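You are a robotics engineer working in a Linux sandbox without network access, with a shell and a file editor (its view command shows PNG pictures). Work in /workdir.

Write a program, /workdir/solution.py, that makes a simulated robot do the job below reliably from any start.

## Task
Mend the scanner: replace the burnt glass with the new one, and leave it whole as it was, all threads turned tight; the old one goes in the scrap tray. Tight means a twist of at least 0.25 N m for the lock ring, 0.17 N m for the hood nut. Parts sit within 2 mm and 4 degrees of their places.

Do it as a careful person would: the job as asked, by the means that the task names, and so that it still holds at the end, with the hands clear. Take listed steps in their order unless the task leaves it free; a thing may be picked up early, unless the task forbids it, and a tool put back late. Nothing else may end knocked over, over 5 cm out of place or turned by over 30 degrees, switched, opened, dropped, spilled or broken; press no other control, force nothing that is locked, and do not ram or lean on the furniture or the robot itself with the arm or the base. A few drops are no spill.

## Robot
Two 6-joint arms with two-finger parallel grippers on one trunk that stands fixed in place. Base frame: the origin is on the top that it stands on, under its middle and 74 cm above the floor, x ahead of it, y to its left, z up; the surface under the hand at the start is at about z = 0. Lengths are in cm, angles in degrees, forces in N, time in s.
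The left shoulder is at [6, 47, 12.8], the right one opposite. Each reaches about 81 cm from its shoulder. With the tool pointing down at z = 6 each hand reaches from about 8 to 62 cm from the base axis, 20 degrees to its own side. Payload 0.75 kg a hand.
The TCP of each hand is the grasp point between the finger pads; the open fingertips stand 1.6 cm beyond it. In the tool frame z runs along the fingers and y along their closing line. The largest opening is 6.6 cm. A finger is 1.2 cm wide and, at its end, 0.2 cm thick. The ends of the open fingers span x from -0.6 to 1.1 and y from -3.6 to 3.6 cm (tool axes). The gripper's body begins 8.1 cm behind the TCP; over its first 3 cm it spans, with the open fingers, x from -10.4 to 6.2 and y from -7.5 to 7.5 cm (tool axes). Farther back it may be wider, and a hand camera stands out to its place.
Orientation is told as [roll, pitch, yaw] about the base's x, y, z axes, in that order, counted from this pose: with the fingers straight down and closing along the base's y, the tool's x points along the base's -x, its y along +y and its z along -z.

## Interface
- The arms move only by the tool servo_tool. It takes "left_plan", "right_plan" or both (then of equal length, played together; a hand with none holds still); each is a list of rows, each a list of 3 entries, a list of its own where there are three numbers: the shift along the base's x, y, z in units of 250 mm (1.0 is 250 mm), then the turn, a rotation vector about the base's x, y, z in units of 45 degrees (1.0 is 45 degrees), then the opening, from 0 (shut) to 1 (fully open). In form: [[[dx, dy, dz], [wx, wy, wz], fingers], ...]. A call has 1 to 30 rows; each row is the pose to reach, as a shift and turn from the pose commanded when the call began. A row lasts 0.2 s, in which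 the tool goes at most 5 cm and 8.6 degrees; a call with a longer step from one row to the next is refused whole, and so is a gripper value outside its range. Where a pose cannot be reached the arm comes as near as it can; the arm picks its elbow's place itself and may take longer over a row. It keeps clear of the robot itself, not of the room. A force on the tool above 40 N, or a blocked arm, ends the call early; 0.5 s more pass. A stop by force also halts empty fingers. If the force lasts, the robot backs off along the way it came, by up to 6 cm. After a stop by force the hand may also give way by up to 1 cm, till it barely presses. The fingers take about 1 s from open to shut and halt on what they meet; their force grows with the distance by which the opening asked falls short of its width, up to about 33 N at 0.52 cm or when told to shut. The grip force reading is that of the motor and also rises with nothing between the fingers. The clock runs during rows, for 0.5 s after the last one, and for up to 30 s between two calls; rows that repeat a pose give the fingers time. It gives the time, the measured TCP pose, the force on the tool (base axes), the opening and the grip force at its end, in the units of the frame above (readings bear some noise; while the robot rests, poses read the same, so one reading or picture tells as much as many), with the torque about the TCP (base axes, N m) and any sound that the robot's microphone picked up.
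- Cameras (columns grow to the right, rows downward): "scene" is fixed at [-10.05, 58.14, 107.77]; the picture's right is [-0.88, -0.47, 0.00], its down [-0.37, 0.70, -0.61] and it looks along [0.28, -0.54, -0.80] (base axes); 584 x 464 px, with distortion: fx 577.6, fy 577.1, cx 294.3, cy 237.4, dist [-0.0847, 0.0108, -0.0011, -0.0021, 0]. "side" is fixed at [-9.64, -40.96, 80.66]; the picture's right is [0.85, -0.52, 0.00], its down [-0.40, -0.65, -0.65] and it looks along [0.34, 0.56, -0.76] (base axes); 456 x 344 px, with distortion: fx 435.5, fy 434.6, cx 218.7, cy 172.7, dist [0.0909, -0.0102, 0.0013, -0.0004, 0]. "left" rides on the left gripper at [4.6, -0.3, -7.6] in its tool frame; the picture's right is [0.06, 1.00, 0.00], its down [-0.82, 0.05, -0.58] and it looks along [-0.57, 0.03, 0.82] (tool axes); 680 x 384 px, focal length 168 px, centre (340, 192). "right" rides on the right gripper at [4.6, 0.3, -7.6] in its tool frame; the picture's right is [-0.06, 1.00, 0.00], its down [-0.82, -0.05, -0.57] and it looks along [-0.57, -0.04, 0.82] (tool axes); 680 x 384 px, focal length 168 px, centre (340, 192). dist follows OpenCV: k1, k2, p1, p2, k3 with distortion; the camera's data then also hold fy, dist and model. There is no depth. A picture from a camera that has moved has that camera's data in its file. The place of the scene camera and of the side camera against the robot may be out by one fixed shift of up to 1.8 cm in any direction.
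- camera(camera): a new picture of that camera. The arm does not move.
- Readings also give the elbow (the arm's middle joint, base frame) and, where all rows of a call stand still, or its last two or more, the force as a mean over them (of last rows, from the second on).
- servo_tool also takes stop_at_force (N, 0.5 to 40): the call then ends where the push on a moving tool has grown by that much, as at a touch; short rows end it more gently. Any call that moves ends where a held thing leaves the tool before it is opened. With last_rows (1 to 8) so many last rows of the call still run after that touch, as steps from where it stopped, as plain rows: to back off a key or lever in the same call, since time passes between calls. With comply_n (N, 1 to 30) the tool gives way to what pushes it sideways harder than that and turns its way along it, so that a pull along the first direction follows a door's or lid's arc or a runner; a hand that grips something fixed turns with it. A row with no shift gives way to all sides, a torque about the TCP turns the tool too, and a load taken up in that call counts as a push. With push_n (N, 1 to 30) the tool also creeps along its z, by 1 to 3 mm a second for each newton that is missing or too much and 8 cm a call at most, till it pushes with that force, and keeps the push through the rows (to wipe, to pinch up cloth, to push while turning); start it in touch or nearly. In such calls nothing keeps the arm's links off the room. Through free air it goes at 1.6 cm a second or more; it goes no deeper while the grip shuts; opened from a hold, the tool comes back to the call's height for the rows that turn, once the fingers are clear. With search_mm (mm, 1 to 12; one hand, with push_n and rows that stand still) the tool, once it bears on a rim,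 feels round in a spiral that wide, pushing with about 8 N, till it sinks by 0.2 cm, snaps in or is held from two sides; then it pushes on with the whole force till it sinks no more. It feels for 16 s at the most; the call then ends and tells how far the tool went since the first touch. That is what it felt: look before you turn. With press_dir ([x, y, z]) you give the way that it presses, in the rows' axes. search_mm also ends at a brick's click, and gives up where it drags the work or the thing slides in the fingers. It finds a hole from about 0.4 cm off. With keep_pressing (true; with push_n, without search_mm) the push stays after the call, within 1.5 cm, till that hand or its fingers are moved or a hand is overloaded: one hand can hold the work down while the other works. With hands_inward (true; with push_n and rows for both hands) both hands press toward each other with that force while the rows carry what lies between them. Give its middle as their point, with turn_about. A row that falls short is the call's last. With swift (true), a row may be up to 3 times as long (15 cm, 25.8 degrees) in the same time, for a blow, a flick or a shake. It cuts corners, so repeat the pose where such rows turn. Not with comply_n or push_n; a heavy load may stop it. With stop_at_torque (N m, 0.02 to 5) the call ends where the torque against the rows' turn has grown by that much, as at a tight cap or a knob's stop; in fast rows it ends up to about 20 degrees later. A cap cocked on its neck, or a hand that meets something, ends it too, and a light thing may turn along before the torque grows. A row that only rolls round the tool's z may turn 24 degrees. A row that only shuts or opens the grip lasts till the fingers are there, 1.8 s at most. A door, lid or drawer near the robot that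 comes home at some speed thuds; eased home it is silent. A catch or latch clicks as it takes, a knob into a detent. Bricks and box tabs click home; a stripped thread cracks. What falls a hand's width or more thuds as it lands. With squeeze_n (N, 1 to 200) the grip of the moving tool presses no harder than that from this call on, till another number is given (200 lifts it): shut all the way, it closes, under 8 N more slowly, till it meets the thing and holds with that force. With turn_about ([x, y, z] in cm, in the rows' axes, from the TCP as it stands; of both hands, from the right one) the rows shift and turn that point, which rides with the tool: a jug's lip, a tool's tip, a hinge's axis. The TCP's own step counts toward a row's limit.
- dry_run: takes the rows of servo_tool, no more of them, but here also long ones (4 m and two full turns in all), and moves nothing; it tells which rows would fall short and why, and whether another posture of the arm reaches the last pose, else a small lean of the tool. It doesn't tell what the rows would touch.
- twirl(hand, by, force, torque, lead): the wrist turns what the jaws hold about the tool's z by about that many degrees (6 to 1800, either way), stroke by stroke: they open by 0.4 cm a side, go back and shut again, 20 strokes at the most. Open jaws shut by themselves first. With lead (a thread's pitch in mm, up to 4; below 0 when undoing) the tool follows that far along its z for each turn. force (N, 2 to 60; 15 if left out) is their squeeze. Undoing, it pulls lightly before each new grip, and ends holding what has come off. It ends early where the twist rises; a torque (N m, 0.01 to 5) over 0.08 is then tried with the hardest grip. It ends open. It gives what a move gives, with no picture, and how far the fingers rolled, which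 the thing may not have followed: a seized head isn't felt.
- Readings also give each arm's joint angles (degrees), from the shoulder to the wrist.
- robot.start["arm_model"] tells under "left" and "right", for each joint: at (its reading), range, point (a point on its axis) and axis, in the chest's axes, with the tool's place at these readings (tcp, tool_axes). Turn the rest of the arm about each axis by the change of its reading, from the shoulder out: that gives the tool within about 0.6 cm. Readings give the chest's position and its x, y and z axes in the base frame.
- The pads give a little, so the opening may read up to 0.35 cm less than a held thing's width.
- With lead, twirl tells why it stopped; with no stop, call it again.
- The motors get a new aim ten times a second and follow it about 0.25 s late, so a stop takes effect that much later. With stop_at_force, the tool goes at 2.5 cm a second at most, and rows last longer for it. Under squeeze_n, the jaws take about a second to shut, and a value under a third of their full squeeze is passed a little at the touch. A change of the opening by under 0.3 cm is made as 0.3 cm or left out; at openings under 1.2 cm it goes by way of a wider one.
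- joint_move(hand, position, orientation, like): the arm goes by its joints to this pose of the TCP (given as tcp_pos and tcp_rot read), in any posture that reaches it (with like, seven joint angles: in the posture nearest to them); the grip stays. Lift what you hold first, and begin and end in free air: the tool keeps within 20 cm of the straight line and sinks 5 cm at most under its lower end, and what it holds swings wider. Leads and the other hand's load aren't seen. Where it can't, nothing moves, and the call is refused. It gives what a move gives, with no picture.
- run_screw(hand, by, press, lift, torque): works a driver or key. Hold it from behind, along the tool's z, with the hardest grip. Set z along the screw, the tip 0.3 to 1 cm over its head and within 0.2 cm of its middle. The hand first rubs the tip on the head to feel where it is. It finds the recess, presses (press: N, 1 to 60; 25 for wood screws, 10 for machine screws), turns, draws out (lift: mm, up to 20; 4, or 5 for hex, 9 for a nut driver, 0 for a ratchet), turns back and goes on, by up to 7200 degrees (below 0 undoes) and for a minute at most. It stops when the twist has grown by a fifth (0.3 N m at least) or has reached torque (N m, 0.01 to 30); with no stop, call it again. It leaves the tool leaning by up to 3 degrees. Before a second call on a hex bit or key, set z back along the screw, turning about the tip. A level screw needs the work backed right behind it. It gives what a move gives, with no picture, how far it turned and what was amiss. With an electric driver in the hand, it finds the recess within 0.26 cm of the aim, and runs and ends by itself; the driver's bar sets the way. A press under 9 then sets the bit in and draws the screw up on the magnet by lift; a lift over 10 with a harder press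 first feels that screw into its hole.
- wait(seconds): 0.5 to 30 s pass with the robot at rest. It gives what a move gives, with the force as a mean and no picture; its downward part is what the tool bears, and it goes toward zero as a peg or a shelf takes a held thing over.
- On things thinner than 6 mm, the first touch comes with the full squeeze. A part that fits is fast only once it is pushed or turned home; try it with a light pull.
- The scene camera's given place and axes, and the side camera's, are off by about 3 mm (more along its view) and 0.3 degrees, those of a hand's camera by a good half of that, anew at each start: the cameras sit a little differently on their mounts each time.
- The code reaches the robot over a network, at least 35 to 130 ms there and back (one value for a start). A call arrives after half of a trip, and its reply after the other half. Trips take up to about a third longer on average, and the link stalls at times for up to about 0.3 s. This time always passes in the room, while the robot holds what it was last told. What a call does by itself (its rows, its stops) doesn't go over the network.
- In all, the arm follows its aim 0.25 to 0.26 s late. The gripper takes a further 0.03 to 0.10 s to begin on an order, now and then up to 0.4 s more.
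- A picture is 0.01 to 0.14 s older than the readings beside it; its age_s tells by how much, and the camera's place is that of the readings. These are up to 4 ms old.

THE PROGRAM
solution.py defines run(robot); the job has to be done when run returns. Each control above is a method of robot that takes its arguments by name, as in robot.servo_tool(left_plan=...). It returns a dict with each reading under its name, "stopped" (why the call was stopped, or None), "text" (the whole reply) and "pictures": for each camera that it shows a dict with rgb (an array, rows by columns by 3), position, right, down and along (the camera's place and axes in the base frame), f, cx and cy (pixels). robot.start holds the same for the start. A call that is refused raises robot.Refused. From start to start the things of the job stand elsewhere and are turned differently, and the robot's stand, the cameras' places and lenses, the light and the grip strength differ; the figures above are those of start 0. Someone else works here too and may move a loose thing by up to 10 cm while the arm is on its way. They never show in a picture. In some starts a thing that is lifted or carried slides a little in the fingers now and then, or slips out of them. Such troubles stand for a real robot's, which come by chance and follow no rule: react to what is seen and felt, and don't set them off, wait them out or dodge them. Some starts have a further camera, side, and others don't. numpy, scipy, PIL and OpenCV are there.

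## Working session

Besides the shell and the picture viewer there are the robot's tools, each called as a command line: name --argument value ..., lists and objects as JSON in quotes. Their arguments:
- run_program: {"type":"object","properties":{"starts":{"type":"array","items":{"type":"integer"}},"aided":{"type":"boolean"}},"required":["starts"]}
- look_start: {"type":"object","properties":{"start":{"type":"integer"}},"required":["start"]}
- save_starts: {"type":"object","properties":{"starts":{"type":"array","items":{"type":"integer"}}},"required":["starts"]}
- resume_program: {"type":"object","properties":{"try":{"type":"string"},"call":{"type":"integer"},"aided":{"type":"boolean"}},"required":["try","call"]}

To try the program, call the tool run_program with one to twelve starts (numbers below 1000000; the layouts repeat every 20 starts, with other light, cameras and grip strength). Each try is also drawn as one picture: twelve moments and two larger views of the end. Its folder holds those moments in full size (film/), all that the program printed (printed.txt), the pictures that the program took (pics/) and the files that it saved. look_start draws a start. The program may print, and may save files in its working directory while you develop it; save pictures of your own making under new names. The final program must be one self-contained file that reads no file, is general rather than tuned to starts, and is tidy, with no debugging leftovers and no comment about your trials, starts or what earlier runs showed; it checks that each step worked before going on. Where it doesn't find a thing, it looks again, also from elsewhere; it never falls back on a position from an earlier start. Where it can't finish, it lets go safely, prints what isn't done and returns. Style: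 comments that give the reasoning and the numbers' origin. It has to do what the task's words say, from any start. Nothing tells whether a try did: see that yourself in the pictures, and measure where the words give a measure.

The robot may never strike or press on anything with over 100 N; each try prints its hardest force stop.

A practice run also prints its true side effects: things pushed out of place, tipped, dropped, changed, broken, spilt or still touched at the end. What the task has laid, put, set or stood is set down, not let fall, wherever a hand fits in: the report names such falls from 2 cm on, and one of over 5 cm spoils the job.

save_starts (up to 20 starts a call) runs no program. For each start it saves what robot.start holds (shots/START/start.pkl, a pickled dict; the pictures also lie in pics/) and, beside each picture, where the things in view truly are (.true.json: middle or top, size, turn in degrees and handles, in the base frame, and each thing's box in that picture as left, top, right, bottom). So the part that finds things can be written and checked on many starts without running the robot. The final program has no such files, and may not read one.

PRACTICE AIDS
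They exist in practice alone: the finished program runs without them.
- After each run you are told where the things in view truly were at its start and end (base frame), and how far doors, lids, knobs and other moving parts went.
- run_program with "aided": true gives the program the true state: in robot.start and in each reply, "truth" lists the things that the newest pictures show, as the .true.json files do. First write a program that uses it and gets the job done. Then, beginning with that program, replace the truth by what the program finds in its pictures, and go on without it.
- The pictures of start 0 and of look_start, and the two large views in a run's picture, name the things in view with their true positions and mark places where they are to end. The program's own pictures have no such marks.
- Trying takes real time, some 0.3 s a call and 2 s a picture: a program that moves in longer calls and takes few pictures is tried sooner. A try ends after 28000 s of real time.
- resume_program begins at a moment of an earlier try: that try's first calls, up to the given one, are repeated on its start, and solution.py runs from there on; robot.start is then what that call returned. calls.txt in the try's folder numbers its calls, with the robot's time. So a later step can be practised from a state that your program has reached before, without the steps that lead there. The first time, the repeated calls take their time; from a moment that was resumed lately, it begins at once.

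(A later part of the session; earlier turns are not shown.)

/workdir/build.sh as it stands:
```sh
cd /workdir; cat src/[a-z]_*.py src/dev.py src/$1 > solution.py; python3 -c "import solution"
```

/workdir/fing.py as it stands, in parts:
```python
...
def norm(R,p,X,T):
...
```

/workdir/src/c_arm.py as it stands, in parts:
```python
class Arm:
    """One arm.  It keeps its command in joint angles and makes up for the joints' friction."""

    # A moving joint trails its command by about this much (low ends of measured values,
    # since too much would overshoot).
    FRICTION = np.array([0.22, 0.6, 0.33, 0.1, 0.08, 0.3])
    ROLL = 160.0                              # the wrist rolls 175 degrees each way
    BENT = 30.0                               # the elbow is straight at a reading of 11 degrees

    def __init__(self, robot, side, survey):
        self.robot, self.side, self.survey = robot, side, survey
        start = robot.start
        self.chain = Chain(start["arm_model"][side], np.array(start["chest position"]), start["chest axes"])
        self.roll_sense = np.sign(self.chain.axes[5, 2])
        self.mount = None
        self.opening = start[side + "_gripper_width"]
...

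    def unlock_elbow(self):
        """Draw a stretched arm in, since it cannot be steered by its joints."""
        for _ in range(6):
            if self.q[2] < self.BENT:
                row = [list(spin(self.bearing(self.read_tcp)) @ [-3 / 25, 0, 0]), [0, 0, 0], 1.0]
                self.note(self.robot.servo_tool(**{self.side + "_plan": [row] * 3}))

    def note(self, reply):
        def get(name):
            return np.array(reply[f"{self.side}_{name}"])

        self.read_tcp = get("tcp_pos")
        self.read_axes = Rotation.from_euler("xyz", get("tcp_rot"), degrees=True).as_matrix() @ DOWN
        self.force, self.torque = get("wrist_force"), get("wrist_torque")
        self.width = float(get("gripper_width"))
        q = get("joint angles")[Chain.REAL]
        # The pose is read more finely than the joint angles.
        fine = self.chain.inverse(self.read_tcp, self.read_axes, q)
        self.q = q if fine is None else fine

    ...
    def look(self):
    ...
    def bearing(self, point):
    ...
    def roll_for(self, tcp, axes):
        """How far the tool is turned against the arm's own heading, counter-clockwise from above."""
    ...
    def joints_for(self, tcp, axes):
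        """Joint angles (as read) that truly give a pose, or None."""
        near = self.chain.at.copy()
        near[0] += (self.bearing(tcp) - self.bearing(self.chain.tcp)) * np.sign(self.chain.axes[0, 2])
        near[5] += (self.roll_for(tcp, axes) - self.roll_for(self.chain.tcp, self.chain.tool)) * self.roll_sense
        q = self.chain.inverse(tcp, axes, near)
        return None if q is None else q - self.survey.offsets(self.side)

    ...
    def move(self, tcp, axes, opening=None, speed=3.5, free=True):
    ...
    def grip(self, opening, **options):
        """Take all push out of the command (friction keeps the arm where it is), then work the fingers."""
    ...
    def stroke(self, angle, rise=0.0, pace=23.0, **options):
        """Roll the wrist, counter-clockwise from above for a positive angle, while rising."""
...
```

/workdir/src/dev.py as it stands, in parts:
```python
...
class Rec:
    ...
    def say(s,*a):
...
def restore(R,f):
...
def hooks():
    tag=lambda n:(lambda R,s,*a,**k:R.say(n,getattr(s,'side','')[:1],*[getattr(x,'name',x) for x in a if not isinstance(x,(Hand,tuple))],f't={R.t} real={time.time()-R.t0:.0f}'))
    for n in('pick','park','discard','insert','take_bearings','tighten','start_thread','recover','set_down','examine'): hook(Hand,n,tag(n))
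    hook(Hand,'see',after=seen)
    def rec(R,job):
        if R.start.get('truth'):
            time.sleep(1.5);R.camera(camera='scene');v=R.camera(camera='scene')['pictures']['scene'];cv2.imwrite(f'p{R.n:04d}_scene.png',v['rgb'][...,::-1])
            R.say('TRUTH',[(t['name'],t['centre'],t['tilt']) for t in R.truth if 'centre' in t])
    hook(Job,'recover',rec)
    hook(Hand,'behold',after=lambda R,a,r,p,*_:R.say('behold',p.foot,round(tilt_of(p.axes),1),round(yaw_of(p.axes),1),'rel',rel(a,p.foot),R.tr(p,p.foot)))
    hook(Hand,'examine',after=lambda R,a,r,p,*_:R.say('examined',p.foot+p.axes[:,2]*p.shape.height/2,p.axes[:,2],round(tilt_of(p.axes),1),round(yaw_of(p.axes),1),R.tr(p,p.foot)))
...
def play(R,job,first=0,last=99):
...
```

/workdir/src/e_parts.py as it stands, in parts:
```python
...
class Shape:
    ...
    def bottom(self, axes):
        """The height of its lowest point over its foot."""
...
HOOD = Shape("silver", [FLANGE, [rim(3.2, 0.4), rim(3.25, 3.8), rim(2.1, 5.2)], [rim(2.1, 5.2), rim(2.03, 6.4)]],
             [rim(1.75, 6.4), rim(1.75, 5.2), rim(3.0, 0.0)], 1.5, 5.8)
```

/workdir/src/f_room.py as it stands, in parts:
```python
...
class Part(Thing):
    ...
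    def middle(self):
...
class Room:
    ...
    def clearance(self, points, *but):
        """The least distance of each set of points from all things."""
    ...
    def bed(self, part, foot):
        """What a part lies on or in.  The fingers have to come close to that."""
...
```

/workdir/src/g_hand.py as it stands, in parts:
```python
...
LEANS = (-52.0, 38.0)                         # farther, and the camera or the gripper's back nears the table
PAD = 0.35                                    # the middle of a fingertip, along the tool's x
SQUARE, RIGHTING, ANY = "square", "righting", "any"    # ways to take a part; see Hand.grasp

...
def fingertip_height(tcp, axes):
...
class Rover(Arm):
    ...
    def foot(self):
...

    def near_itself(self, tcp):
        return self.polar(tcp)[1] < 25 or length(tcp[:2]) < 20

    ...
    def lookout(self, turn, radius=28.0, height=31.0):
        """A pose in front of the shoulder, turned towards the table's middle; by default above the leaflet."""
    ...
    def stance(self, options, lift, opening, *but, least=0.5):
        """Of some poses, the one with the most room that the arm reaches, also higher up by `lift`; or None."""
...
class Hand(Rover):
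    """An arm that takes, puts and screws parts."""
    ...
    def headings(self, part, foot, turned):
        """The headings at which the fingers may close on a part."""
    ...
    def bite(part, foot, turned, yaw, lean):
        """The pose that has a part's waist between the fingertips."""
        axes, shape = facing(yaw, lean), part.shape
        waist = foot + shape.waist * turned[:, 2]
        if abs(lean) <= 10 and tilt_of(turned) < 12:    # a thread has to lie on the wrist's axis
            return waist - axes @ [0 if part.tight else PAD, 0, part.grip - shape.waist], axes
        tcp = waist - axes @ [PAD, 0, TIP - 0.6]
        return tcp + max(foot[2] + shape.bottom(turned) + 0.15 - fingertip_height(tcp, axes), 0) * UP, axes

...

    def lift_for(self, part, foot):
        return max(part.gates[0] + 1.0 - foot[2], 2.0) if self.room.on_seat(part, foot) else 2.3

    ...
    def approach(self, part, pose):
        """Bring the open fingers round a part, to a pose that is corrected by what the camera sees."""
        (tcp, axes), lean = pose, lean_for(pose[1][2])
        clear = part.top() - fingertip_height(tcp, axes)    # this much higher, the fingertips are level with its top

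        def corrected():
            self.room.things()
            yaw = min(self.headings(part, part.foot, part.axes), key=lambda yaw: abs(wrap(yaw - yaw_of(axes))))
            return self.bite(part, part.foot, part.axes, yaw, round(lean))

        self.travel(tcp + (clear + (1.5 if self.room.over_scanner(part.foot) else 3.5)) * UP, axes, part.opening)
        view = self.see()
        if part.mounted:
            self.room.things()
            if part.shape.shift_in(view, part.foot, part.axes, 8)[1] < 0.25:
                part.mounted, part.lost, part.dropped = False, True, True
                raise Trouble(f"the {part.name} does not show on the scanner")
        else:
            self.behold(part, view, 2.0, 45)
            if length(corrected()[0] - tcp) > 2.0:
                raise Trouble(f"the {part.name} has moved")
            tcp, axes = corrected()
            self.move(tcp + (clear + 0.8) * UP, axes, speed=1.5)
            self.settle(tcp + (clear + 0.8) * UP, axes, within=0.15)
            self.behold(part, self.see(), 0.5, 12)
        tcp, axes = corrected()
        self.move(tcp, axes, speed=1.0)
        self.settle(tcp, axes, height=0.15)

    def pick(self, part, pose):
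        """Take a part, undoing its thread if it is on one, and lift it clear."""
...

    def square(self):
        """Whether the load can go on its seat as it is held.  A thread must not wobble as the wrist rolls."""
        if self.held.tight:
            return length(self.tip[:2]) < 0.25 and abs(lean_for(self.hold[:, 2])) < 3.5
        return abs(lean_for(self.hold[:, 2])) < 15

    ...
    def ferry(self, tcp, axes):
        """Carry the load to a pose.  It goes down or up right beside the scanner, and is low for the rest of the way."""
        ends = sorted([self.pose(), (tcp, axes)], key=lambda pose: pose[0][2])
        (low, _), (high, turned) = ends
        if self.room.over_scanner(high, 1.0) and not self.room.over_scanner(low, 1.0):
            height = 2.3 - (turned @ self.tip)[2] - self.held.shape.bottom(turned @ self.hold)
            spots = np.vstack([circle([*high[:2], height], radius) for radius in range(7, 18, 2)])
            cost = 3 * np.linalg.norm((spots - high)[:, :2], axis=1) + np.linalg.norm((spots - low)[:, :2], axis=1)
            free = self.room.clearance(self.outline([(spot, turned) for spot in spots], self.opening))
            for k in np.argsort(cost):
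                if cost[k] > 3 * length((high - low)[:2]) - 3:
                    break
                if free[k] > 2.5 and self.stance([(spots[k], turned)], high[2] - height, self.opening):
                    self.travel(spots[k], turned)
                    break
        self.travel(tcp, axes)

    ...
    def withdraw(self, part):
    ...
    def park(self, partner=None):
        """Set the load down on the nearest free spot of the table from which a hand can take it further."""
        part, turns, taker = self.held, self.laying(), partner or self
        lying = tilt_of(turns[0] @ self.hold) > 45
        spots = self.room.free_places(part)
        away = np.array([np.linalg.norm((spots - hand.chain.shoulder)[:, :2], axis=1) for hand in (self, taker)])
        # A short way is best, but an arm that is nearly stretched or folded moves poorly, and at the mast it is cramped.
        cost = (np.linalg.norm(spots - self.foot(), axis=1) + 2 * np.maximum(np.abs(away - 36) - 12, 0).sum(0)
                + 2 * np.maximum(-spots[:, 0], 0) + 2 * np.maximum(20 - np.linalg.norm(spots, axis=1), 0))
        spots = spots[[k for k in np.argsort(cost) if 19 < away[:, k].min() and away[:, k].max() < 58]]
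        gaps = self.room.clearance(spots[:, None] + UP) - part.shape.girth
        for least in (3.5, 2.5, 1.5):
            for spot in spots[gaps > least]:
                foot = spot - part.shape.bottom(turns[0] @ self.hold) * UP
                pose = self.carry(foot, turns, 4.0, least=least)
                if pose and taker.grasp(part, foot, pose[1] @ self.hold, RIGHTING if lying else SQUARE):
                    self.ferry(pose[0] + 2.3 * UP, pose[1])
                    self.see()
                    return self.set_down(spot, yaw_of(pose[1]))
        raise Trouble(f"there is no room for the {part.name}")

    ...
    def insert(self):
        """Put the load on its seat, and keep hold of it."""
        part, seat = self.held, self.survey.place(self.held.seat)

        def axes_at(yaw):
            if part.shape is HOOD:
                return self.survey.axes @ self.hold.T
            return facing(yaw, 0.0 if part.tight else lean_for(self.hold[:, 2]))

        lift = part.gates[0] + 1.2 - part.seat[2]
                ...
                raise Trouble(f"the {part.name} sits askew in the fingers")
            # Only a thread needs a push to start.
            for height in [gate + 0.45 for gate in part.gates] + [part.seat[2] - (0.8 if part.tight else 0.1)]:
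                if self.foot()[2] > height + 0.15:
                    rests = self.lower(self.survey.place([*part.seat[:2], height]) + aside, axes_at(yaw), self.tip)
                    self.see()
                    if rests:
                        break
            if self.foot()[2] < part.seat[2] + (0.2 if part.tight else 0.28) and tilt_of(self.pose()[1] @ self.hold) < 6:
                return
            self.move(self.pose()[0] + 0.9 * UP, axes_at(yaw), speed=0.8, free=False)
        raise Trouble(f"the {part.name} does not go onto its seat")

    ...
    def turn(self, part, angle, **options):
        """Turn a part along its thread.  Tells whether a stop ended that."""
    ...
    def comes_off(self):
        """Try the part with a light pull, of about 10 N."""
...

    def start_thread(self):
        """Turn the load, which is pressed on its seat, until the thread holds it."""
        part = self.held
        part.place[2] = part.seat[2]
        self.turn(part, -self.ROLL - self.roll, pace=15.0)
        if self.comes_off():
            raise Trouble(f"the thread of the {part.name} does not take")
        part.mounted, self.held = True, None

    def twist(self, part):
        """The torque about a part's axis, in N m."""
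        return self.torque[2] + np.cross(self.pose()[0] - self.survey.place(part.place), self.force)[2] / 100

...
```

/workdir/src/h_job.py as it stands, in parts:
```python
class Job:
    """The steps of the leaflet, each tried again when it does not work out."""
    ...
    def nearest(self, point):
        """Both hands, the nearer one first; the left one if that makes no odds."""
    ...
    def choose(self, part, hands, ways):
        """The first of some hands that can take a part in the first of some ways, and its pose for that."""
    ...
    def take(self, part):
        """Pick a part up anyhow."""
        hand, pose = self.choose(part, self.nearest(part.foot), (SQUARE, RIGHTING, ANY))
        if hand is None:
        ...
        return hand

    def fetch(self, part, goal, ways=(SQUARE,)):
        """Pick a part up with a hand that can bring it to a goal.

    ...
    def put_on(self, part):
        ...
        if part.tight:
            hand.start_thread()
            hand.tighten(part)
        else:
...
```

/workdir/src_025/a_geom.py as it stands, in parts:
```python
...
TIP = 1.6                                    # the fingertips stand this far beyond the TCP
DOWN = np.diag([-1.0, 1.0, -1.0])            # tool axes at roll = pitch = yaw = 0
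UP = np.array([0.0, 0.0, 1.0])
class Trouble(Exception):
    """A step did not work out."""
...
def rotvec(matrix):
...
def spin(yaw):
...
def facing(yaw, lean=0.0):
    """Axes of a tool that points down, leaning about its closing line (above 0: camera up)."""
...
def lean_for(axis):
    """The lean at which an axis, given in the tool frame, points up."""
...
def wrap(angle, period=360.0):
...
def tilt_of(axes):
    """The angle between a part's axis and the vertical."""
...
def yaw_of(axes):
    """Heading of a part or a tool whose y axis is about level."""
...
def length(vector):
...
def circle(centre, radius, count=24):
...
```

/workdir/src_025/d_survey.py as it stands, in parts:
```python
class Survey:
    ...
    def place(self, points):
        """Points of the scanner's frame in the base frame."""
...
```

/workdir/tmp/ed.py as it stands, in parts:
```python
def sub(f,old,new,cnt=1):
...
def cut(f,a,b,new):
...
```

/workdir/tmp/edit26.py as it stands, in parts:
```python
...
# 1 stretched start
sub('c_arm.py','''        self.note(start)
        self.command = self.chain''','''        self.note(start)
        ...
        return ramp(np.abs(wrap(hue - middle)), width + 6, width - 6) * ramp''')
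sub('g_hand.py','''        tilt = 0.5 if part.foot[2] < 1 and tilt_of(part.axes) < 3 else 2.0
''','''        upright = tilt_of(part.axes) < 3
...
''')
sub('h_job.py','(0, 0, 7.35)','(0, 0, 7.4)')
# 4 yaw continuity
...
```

View /workdir/runs/027_start61/p0490_scene.png

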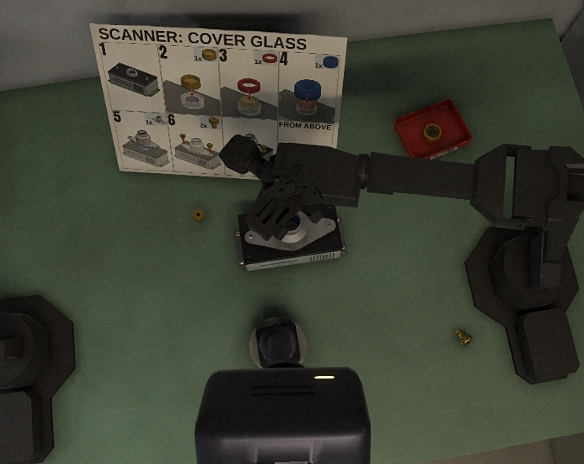

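```bash
cd /workdir; cat > tmp/edit28.py <<'E'
from ed import *
cut('c_arm.py','    def unlock_elbow(self):','    def note(self, reply):','''    def unlock_elbow(self):
        """A stretched arm has fallen short of its command.  Draw it in, to a command that is known."""
        if self.q[2] < self.BENT:
            goal = self.read_tcp + spin(self.bearing(self.read_tcp)) @ [-7, 0, 2]
            like = np.insert(np.r_[self.q[0], self.EASY, self.q[5]], 2, 0.0)
            self.note(self.robot.joint_move(hand=self.side, position=list(goal), orientation=[0, 0, 0], like=list(like)))

''')
sub('c_arm.py','''    BENT = 30.0 ''','''    EASY = [10.0, 70.0, 0.0, 100.0]           # the middle four joints, with the arm half out and the tool down
    BENT = 30.0 ''')
sub('c_arm.py','near = self.chain.at.copy()','near = np.r_[self.chain.at[0], self.EASY, self.chain.at[5]]')
# pinch and drag
sub('g_hand.py','''SQUARE, RIGHTING, ANY = "square", "righting", "any"    # ways to take a part; see Hand.grasp''','''SQUARE, RIGHTING, LIFTING, PINCHING = range(4)        # ways to take a part; see Hand.grasp''')
cut('g_hand.py','''        tcp = waist - axes @ [PAD, 0, TIP - 0.6]''','''    def lift_for''','''        across = (shape.points @ turned.T + foot - waist) @ axes[:, 1]
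        tcp = waist - axes @ [PAD, -(across.min() + across.max()) / 2, TIP - 0.6]
        return tcp + max(foot[2] + shape.bottom(turned) + 0.15 - fingertip_height(tcp, axes), 0) * UP, axes

    def grasp(self, part, foot, turned, way=SQUARE):
        """The best pose to take a part that is at a pose, or None.

        A SQUARE grip can put it on its seat.  A RIGHTING one leans towards its top, so that leaning
        back turns it up by as much as a right angle.  A LIFTING one can carry it elsewhere.
        A PINCHING one comes from any side that the opening allows, and is good for sliding it only."""
        options, yaws = [], self.headings(part, foot, turned)
        if way == PINCHING:
            yaws = [yaw for yaw in range(0, 360, 15) if np.ptp(part.shape.points @ turned.T @ spin(yaw)[:, 1]) < part.opening - 0.6]
        for yaw in yaws:
            along = lean_for(facing(yaw).T @ turned[:, 2])
            if way == SQUARE and tilt_of(turned) < 12:
                # Leaning makes the arm longer, which the tall hood may need.
                leans = [part.grasp[1]] if part.grasp else [0, -10, 10] if part.shape is HOOD else [0]
            elif way == RIGHTING and tilt_of(turned) >= 12:
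                leans = LEANS if tilt_of(turned) >= 168 else [np.clip(-along, *LEANS)]
            else:
                leans = [0, -15, 15, -30, 30, -45] if way in (LIFTING, PINCHING) else []
            options += [self.bite(part, foot, turned, yaw, lean) for lean in leans]
        return self.stance(options, self.lift_for(part, foot), part.opening, part, *self.room.bed(part, foot),
                           least=0.5 if way in (SQUARE, RIGHTING) else 0.15)

''')
sub('g_hand.py','''        (tcp, axes), lean = pose, lean_for(pose[1][2])
''','''        (tcp, axes), before = pose, part.axes
''')
sub('g_hand.py','''            yaw = min(self.headings(part, part.foot, part.axes), key=lambda yaw: abs(wrap(yaw - yaw_of(axes))))
            return self.bite(part, part.foot, part.axes, yaw, round(lean))
''','''            yaw = yaw_of(pose[1]) + rotvec(part.axes @ before.T)[2]
            return self.bite(part, part.foot, part.axes, yaw, round(lean_for(pose[1][2])))
''')
sub('g_hand.py','''    def square(self):''','''    def drag(self, part, pose):
        """Pinch a part that lies in a tight spot, and slide it a little way into the open."""
        self.approach(part, pose)
        tcp, axes = self.pose()
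        shifts = circle([0, 0, 0.3], 5.0, 12)
        ends = part.middle() + shifts
        for shift in shifts[np.argsort(self.strain(ends) - np.minimum(self.room.clearance(ends[:, None], part), 8))][:5]:
            if self.stance([(tcp + shift, axes)], 3.0, part.opening, part, least=0.15):
                self.grip(0.0, squeeze_n=part.squeeze)
                self.move(tcp + shift, axes, speed=1.0)
                part.foot = part.foot + shift
                break
        self.withdraw(part)

    def square(self):''')
sub('g_hand.py','''    def near_itself(self, tcp):''','''    def strain(self, points):
        """How far points lie outside of the ring, 24 to 48 cm from the shoulder, in which the arm moves well."""
        return np.maximum(np.abs(np.linalg.norm((points - self.chain.shoulder)[:, :2], axis=1) - 36) - 12, 0)

    def near_itself(self, tcp):''')
cut('g_hand.py','''        away = np.array([np.linalg.norm((spots - hand''','''        gaps = self.room''','''        # A short way is best, but behind the robot and at its mast it is cramped.
        strain = np.array([self.strain(spots), taker.strain(spots)])
        cost = (np.linalg.norm(spots - self.foot(), axis=1) + 2 * strain.sum(0)
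                + 2 * np.maximum(-spots[:, 0], 0) + 2 * np.maximum(20 - np.linalg.norm(spots, axis=1), 0))
        spots = spots[[k for k in np.argsort(cost) if strain[:, k].max() < 10]]
''')
cut('h_job.py','''        hand, pose = self.choose(part, self.nearest(part.foot), (SQUARE, RIGHTING, ANY))''','''    def fetch''','''        hand, pose = self.choose(part, self.nearest(part.foot), (SQUARE, RIGHTING, LIFTING))
        if hand:
            hand.pick(part, pose)
            return hand
        part.dropped = not part.mounted       # it will be looked at afresh
        if not self.room.bed(part, part.foot):
            hand, pose = self.choose(part, self.nearest(part.foot), [PINCHING])
            if hand:
                hand.drag(part, pose)
        raise Trouble(f"the {part.name} is hard to get at")

''')
# ferry: turn low
sub('g_hand.py','''            for k in np.argsort(cost):
                if cost[k] > 3 * length((high - low)[:2]) - 3:
                    break
''','''            direct = 3 * length((high - low)[:2]) + 0.1 * abs(self.roll_for(*ends[0]) - self.roll_for(*ends[1]))
            for k in np.argsort(cost):
                if cost[k] > direct - 3:
                    break
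''')
sub('g_hand.py','''It goes down or up right beside the scanner, and is low for the rest of the way."""''','''It goes down or up right beside the scanner, and is low while it travels and turns."""''')
# thread start inside the insertion loop
cut('g_hand.py','''            if self.foot()[2] < part.seat[2] + (0.2 if part.tight else 0.28)''','''            self.move(self.pose()[0] + 0.9''','''            home = self.foot()[2] < part.seat[2] + 0.3 and tilt_of(self.pose()[1] @ self.hold) < 6
            if home and (not part.tight or self.start_thread()):
                return
''')
cut('g_hand.py','''    def start_thread(self):''','''    def twist''','''    def start_thread(self):
        """Turn the load, which is pressed on its seat.  Tells whether the thread now holds it."""
        part = self.held
        part.place[2] = part.seat[2]
        self.turn(part, -self.ROLL - self.roll, pace=15.0)
        if not self.comes_off():
            part.mounted, self.held = True, None
        return part.mounted

''')
sub('g_hand.py','''"""Put the load on its seat, and keep hold of it."""''','''"""Put the load on its seat, start its thread if it has one, and keep the fingers on it."""''')
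sub('h_job.py','''            hand.start_thread()
''','')
sub('dev.py',"'set_down','examine')","'set_down','examine','drag')")
E
cd tmp; python3 edit28.py; cd ..; grep -n "ANY" src/[a-h]_*.py
cat > src/e9.py <<'E'
def exp(R):
    job=Job(R)
    for h in job.hands:
        R.say(h.side,h.read_tcp,rotvec(h.read_axes@DOWN),h.q,h.sag)
        h.look();here=h.pose()[0];h.move(*h.lookout(abs(h.bearing(here)),32.))
        h.stroke(-140-h.roll)
        for k in range(4):
            h.stroke(70);R.say(h.side,h.roll,h.read_tcp,h.read_axes[:2,2]*57.3)
E
./build.sh e9.py
```

```text
(no output)
```

run_program --starts '[33,3,43]' --aided true

```text
start 33: the program ran to its end; ended at 24 s after 15 calls; force stops 0; side effects: none; picture: runs/028_start33/film.png
truly, at the start (base frame, cm): new glass middle [31.8, 33.8, 0.8], turned 56.0 degrees; seal ring middle [24.5, 5.0, 8.8], turned -90.0 degrees; air hood middle [24.5, 5.0, 9.4], turned -90.0 degrees; lock ring middle [24.5, 5.0, 8.3], turned -90.0 degrees; hood nut middle [24.5, 12.0, 8.0], turned -90.0 degrees; hood nut middle [24.5, -2.0, 8.0], turned -90.0 degrees; burnt glass middle [24.5, 5.0, 8.0], turned -90.0 degrees; scrap tray top [43.0, -14.1, 0.4], turned -122.0 degrees; leaflet middle [46.8, 18.8, 13.3], turned -89.0 degrees; scrap tray middle [43.0, -14.1, 1.3], turned -122.0 degrees
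truly, at the end (base frame, cm): new glass middle [31.8, 33.8, 0.8], turned 56.0 degrees; seal ring middle [24.5, 5.0, 8.8], turned -90.0 degrees; air hood middle [24.5, 5.0, 9.4], turned -90.0 degrees; lock ring middle [24.5, 5.0, 8.3], turned -90.0 degrees; hood nut middle [24.5, 12.0, 8.0], turned -90.0 degrees; hood nut middle [24.5, -2.0, 8.0], turned -90.0 degrees; burnt glass middle [24.5, 5.0, 8.0], turned -90.0 degrees; scrap tray top [43.0, -14.1, 0.4], turned -122.0 degrees; leaflet middle [46.8, 18.8, 13.3], turned -89.0 degrees; scrap tray middle [43.0, -14.1, 1.3], turned -122.0 degrees

start 3: the program ran to its end; ended at 24 s after 15 calls; force stops 0; side effects: none; picture: runs/028_start3/film.png
truly, at the start (base frame, cm): new glass middle [18.3, 28.1, 0.8], turned 143.0 degrees; seal ring middle [24.5, 10.0, 8.8], turned -90.0 degrees; air hood middle [24.5, 10.0, 9.4], turned -90.0 degrees; lock ring middle [24.5, 10.0, 8.3], turned -90.0 degrees; hood nut middle [24.5, 17.0, 8.0], turned -90.0 degrees; hood nut middle [24.5, 3.0, 8.0], turned -90.0 degrees; burnt glass middle [24.5, 10.0, 8.0], turned -90.0 degrees; scrap tray top [24.0, -22.3, 0.4], turned -67.0 degrees; leaflet middle [50.9, 16.4, 13.3], turned -96.0 degrees; scrap tray middle [24.0, -22.3, 1.3], turned -67.0 degrees
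truly, at the end (base frame, cm): new glass middle [18.3, 28.1, 0.8], turned 143.0 degrees; air hood middle [24.5, 10.0, 9.4], turned -90.0 degrees; lock ring middle [24.5, 10.0, 8.3], turned -90.0 degrees; hood nut middle [24.5, 17.0, 8.0], turned -90.0 degrees; hood nut middle [24.5, 3.0, 8.0], turned -90.0 degrees; burnt glass middle [24.5, 10.0, 8.0], turned -90.0 degrees; scrap tray top [24.0, -22.3, 0.4], turned -67.0 degrees; scrap tray middle [24.0, -22.3, 1.3], turned -67.0 degrees; leaflet middle [50.9, 16.4, 13.3], turned -96.0 degrees

start 43: the program ran to its end; ended at 23 s after 15 calls; force stops 0; side effects: none; picture: runs/028_start43/film.png
truly, at the start (base frame, cm): new glass middle [18.3, 28.1, 0.8], turned 143.0 degrees; seal ring middle [24.5, 10.0, 8.8], turned -90.0 degrees; air hood middle [24.5, 10.0, 9.4], turned -90.0 degrees; lock ring middle [24.5, 10.0, 8.3], turned -90.0 degrees; hood nut middle [24.5, 17.0, 8.0], turned -90.0 degrees; hood nut middle [24.5, 3.0, 8.0], turned -90.0 degrees; burnt glass middle [24.5, 10.0, 8.0], turned -90.0 degrees; scrap tray top [24.0, -22.3, 0.4], turned -67.0 degrees; scrap tray middle [24.0, -22.3, 1.3], turned -67.0 degrees; leaflet middle [50.9, 16.4, 13.3], turned -96.0 degrees
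truly, at the end (base frame, cm): new glass middle [18.3, 28.1, 0.8], turned 143.0 degrees; seal ring middle [24.5, 10.0, 8.8], turned -90.0 degrees; air hood middle [24.5, 10.0, 9.4], turned -90.0 degrees; lock ring middle [24.5, 10.0, 8.3], turned -90.0 degrees; hood nut middle [24.5, 17.0, 8.0], turned -90.0 degrees; hood nut middle [24.5, 3.0, 8.0], turned -90.0 degrees; burnt glass middle [24.5, 10.0, 8.0], turned -90.0 degrees; scrap tray top [24.0, -22.3, 0.4], turned -67.0 degrees; leaflet middle [50.9, 16.4, 13.3], turned -96.0 degrees; scrap tray middle [24.0, -22.3, 1.3], turned -67.0 degrees
```

```bash
cd /workdir; for f in $(ls -d runs/* | tail -3); do echo $f; cut -c1-250 $f/log.txt; done
```

```text
runs/028_start3
1  left [34.86 36.89 27.51] [ 0.4  1.  -0.1] [19.34 -8.89 91.   -0.03 99.01 19.2 ] [-0.03 -0.71  0.72  0.05 -1.09  0.08]
5  left -70.85 [36.38 36.38 30.78] [-0.5  0.2]
6  left -1.01 [36.41 36.38 30.79] [-0.41  0.04]
7  left 68.71 [36.38 36.4  30.76] [-0.73  0.23]
8  left 138.9 [36.42 36.38 30.77] [-0.63  0.1 ]
8  right [25.63 -8.76 28.11] [-1.3   0.6   0.41] [ 62.82  17.51  56.1   -0.03 107.83  62.35] [-0.03 -1.25  1.86  0.07 -2.04  0.39]
12  right -70.67 [ 20.36 -19.18  31.44] [0.03 0.2 ]
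13  right -0.68 [ 20.33 -19.18  31.44] [-0.08  0.27]
14  right 69.55 [ 20.29 -19.18  31.45] [-0.13  0.29]
15  right 139.19 [ 20.32 -19.22  31.45] [-0.07  0.19]
runs/028_start33
1  left [32.81 26.04 27.46] [ 0.7   0.9  -0.21] [38.   -2.32 83.87  0.03 99.63 37.77] [-0.   -0.77  0.88  0.   -1.25  0.2 ]
5  left -71.06 [31.21 27.33 31.27] [ 0.28 -0.1 ]
6  left -1.15 [31.17 27.36 31.3 ] [ 0.22 -0.05]
7  left 68.79 [31.17 27.34 31.33] [ 0.27 -0.07]
8  left 139.17 [31.26 27.3  31.33] [ 0.55 -0.2 ]
8  right [25.71 -8.49 26.86] [-1.8   1.    0.32] [ 62.88  17.91  58.01   0.11 106.16  62.53] [ 0.03 -1.75  2.59 -0.06 -2.9   0.32]
12  right -70.23 [ 20.36 -19.16  31.45] [0.32 0.87]
13  right -0.11 [ 20.41 -19.15  31.42] [0.51 0.98]
14  right 69.44 [ 20.31 -19.2   31.39] [0.26 0.91]
15  right 139.6 [ 20.36 -19.24  31.4 ] [0.42 0.82]
runs/028_start43
1  left [29.62 29.65 34.64] [ 0.6  0.9 -0.1] [ 36.28  -7.72  75.63   0.08 113.2   36.18] [ 0.03 -0.72  0.76 -0.05 -1.12  0.12]
5  left -71.24 [31.88 27.98 30.65] [-0.29  0.41]
6  left -1.15 [31.88 28.   30.64] [-0.27  0.46]
7  left 68.77 [31.86 28.   30.62] [-0.32  0.51]
8  left 138.84 [31.89 27.96 30.59] [-0.4   0.42]
8  right [25.57 -8.94 28.03] [-1.5   0.69  0.41] [ 62.84  17.16  56.82  -0.03 107.7   62.37] [-0.03 -1.42  2.11  0.08 -2.34  0.4 ]
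12  right -70.33 [ 20.38 -19.11  31.48] [0.08 0.59]
13  right -0.11 [ 20.45 -19.05  31.44] [0.28 0.76]
14  right 69.71 [ 20.4  -19.14  31.42] [0.09 0.49]
15  right 139.61 [ 20.4  -19.11  31.43] [0.09 0.58]
```

```bash
cd /workdir; cat src/e8.py; sed -n 470,478p runs/027_start61/calls.txt | cut -c1-200
```

```text
# lay parts on their side and head, look at them, and let the job turn them up again
def exp(R):
    job=restore(R,'/workdir/runs/018_start9/ck0261_7.pkl');R.base=260
    room=job.room;room.things()
    def flip(part): part.foot=part.foot+part.axes[:,2]*part.shape.height;part.axes=part.axes@rot([0,180,0])
    def look(part):
        a=part.axes;n=R.n
        R.say('EXPECT',part.name,part.foot+part.axes[:,2]*part.shape.height/2,part.axes[:,2])
        f=part.foot;m=part.middle();part.dropped=True
        job.locate(part)
        pickle.dump((part.name,f,a,m,n,R.n),open(f'exp{R.n:04d}.pk','wb'))
        if part.axes[:,2]@a[:,2]<-.5: R.say('WRONG WAY ROUND');flip(part)
        if part.axes[:,2]@a[:,2]<.9: R.say('WRONG');part.foot,part.axes=f,a
    def tip_over(part):
        hand=job.use(job.nearest(part.foot)[0]);opts=[]
        for yaw in hand.headings(part,part.foot,part.axes):
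            for lean in (-52,38):
                pose=hand.bite(part,part.foot,part.axes,yaw,lean);other=facing(yaw,-14-lean)
                if (other@pose[1].T@part.axes)[2,2]<part.axes[2,2]-.5: opts.append(pose)
        pose=hand.stance(opts,2.3,part.opening,part)
        hand.pick(part,pose);lean=-14-round(lean_for(pose[1][2]))
        hand.laying=lambda yaws=range(0,360,15):[facing(y,lean) for y in yaws]
        g=hand.grasp
        def both(p,f,t,way): return g(p,f,t,RIGHTING) and (tilt_of(t)>150 or g(p,f+t[:,2]*p.shape.height,t@rot([0,180,0]),RIGHTING))
        hand.grasp=both
        try: hand.park()
        finally: del hand.laying,hand.grasp
        look(part)
    for part in PARTS(job):
        try:
            for k in range(2):
                R.say('=====',part.name,k,f't={R.t} real={time.time()-R.t0:.0f}');tip_over(part)
            R.say('===== up again')
            for k in range(3):
                if tilt_of(part.axes)>20: job.take(part).park();look(part)
        except Exception as e:
            R.say('FAILED',traceback.format_exc(limit=-3));job.recover()
def PARTS(job): return job.seal,job.ring,job.nuts[0]
470 759.2 s servo_tool
471 759.2 s camera
472 760.9 s servo_tool
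473 762.5 s servo_tool
474 762.6 s camera
475 762.9 s dry_run
476 763.0 s dry_run
477 763.1 s dry_run
478 763.2 s dry_run
```

```bash
cd /workdir; cat > src/e10.py <<'E'
def exp(R):
    job=restore(R,'/workdir/runs/027_start61/ck0474_11.pkl');R.base=474
    play(R,job,11)
E
./build.sh e10.py
```

```text
(no output)
```

resume_program --try "027_start61" --call 474 --aided true

```text
start 61: the program ran to its end; ended at 1141 s after 223 calls; force stops 0; side effects: none; picture: runs/029_start61/film.png
truly, at the start (base frame, cm): new glass middle [18.7, 15.1, 0.8], turned -151.0 degrees; seal ring middle [19.5, -5.0, 8.8], turned -90.0 degrees; air hood middle [19.5, -5.0, 9.4], turned -90.0 degrees; lock ring middle [19.5, -5.0, 8.3], turned -90.0 degrees; hood nut middle [19.5, 2.0, 8.0], turned -90.0 degrees; hood nut middle [19.5, -12.0, 8.0], turned -90.0 degrees; burnt glass middle [19.5, -5.0, 8.0], turned -90.0 degrees; scrap tray top [37.2, -36.4, 0.4], turned -76.0 degrees; leaflet middle [43.5, 3.4, 13.3], turned -103.0 degrees; scrap tray middle [37.2, -36.4, 1.3], turned -76.0 degrees
truly, at the end (base frame, cm): new glass middle [19.5, -5.1, 8.0], turned -120.0 degrees; seal ring middle [19.6, -5.1, 8.8], turned 127.0 degrees; air hood middle [19.5, -5.1, 9.4], turned -90.0 degrees; lock ring middle [19.5, -5.0, 8.3], turned 119.0 degrees; hood nut middle [19.5, 2.0, 8.0], turned 111.0 degrees; hood nut middle [19.5, -12.0, 8.0], turned 19.0 degrees; burnt glass middle [37.1, -36.4, 1.2], turned -119.0 degrees; scrap tray top [37.3, -36.4, 0.4], turned -76.0 degrees; scrap tray middle [37.3, -36.4, 1.3], turned -76.0 degrees
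Setback: the hood nut is hard to get at
```

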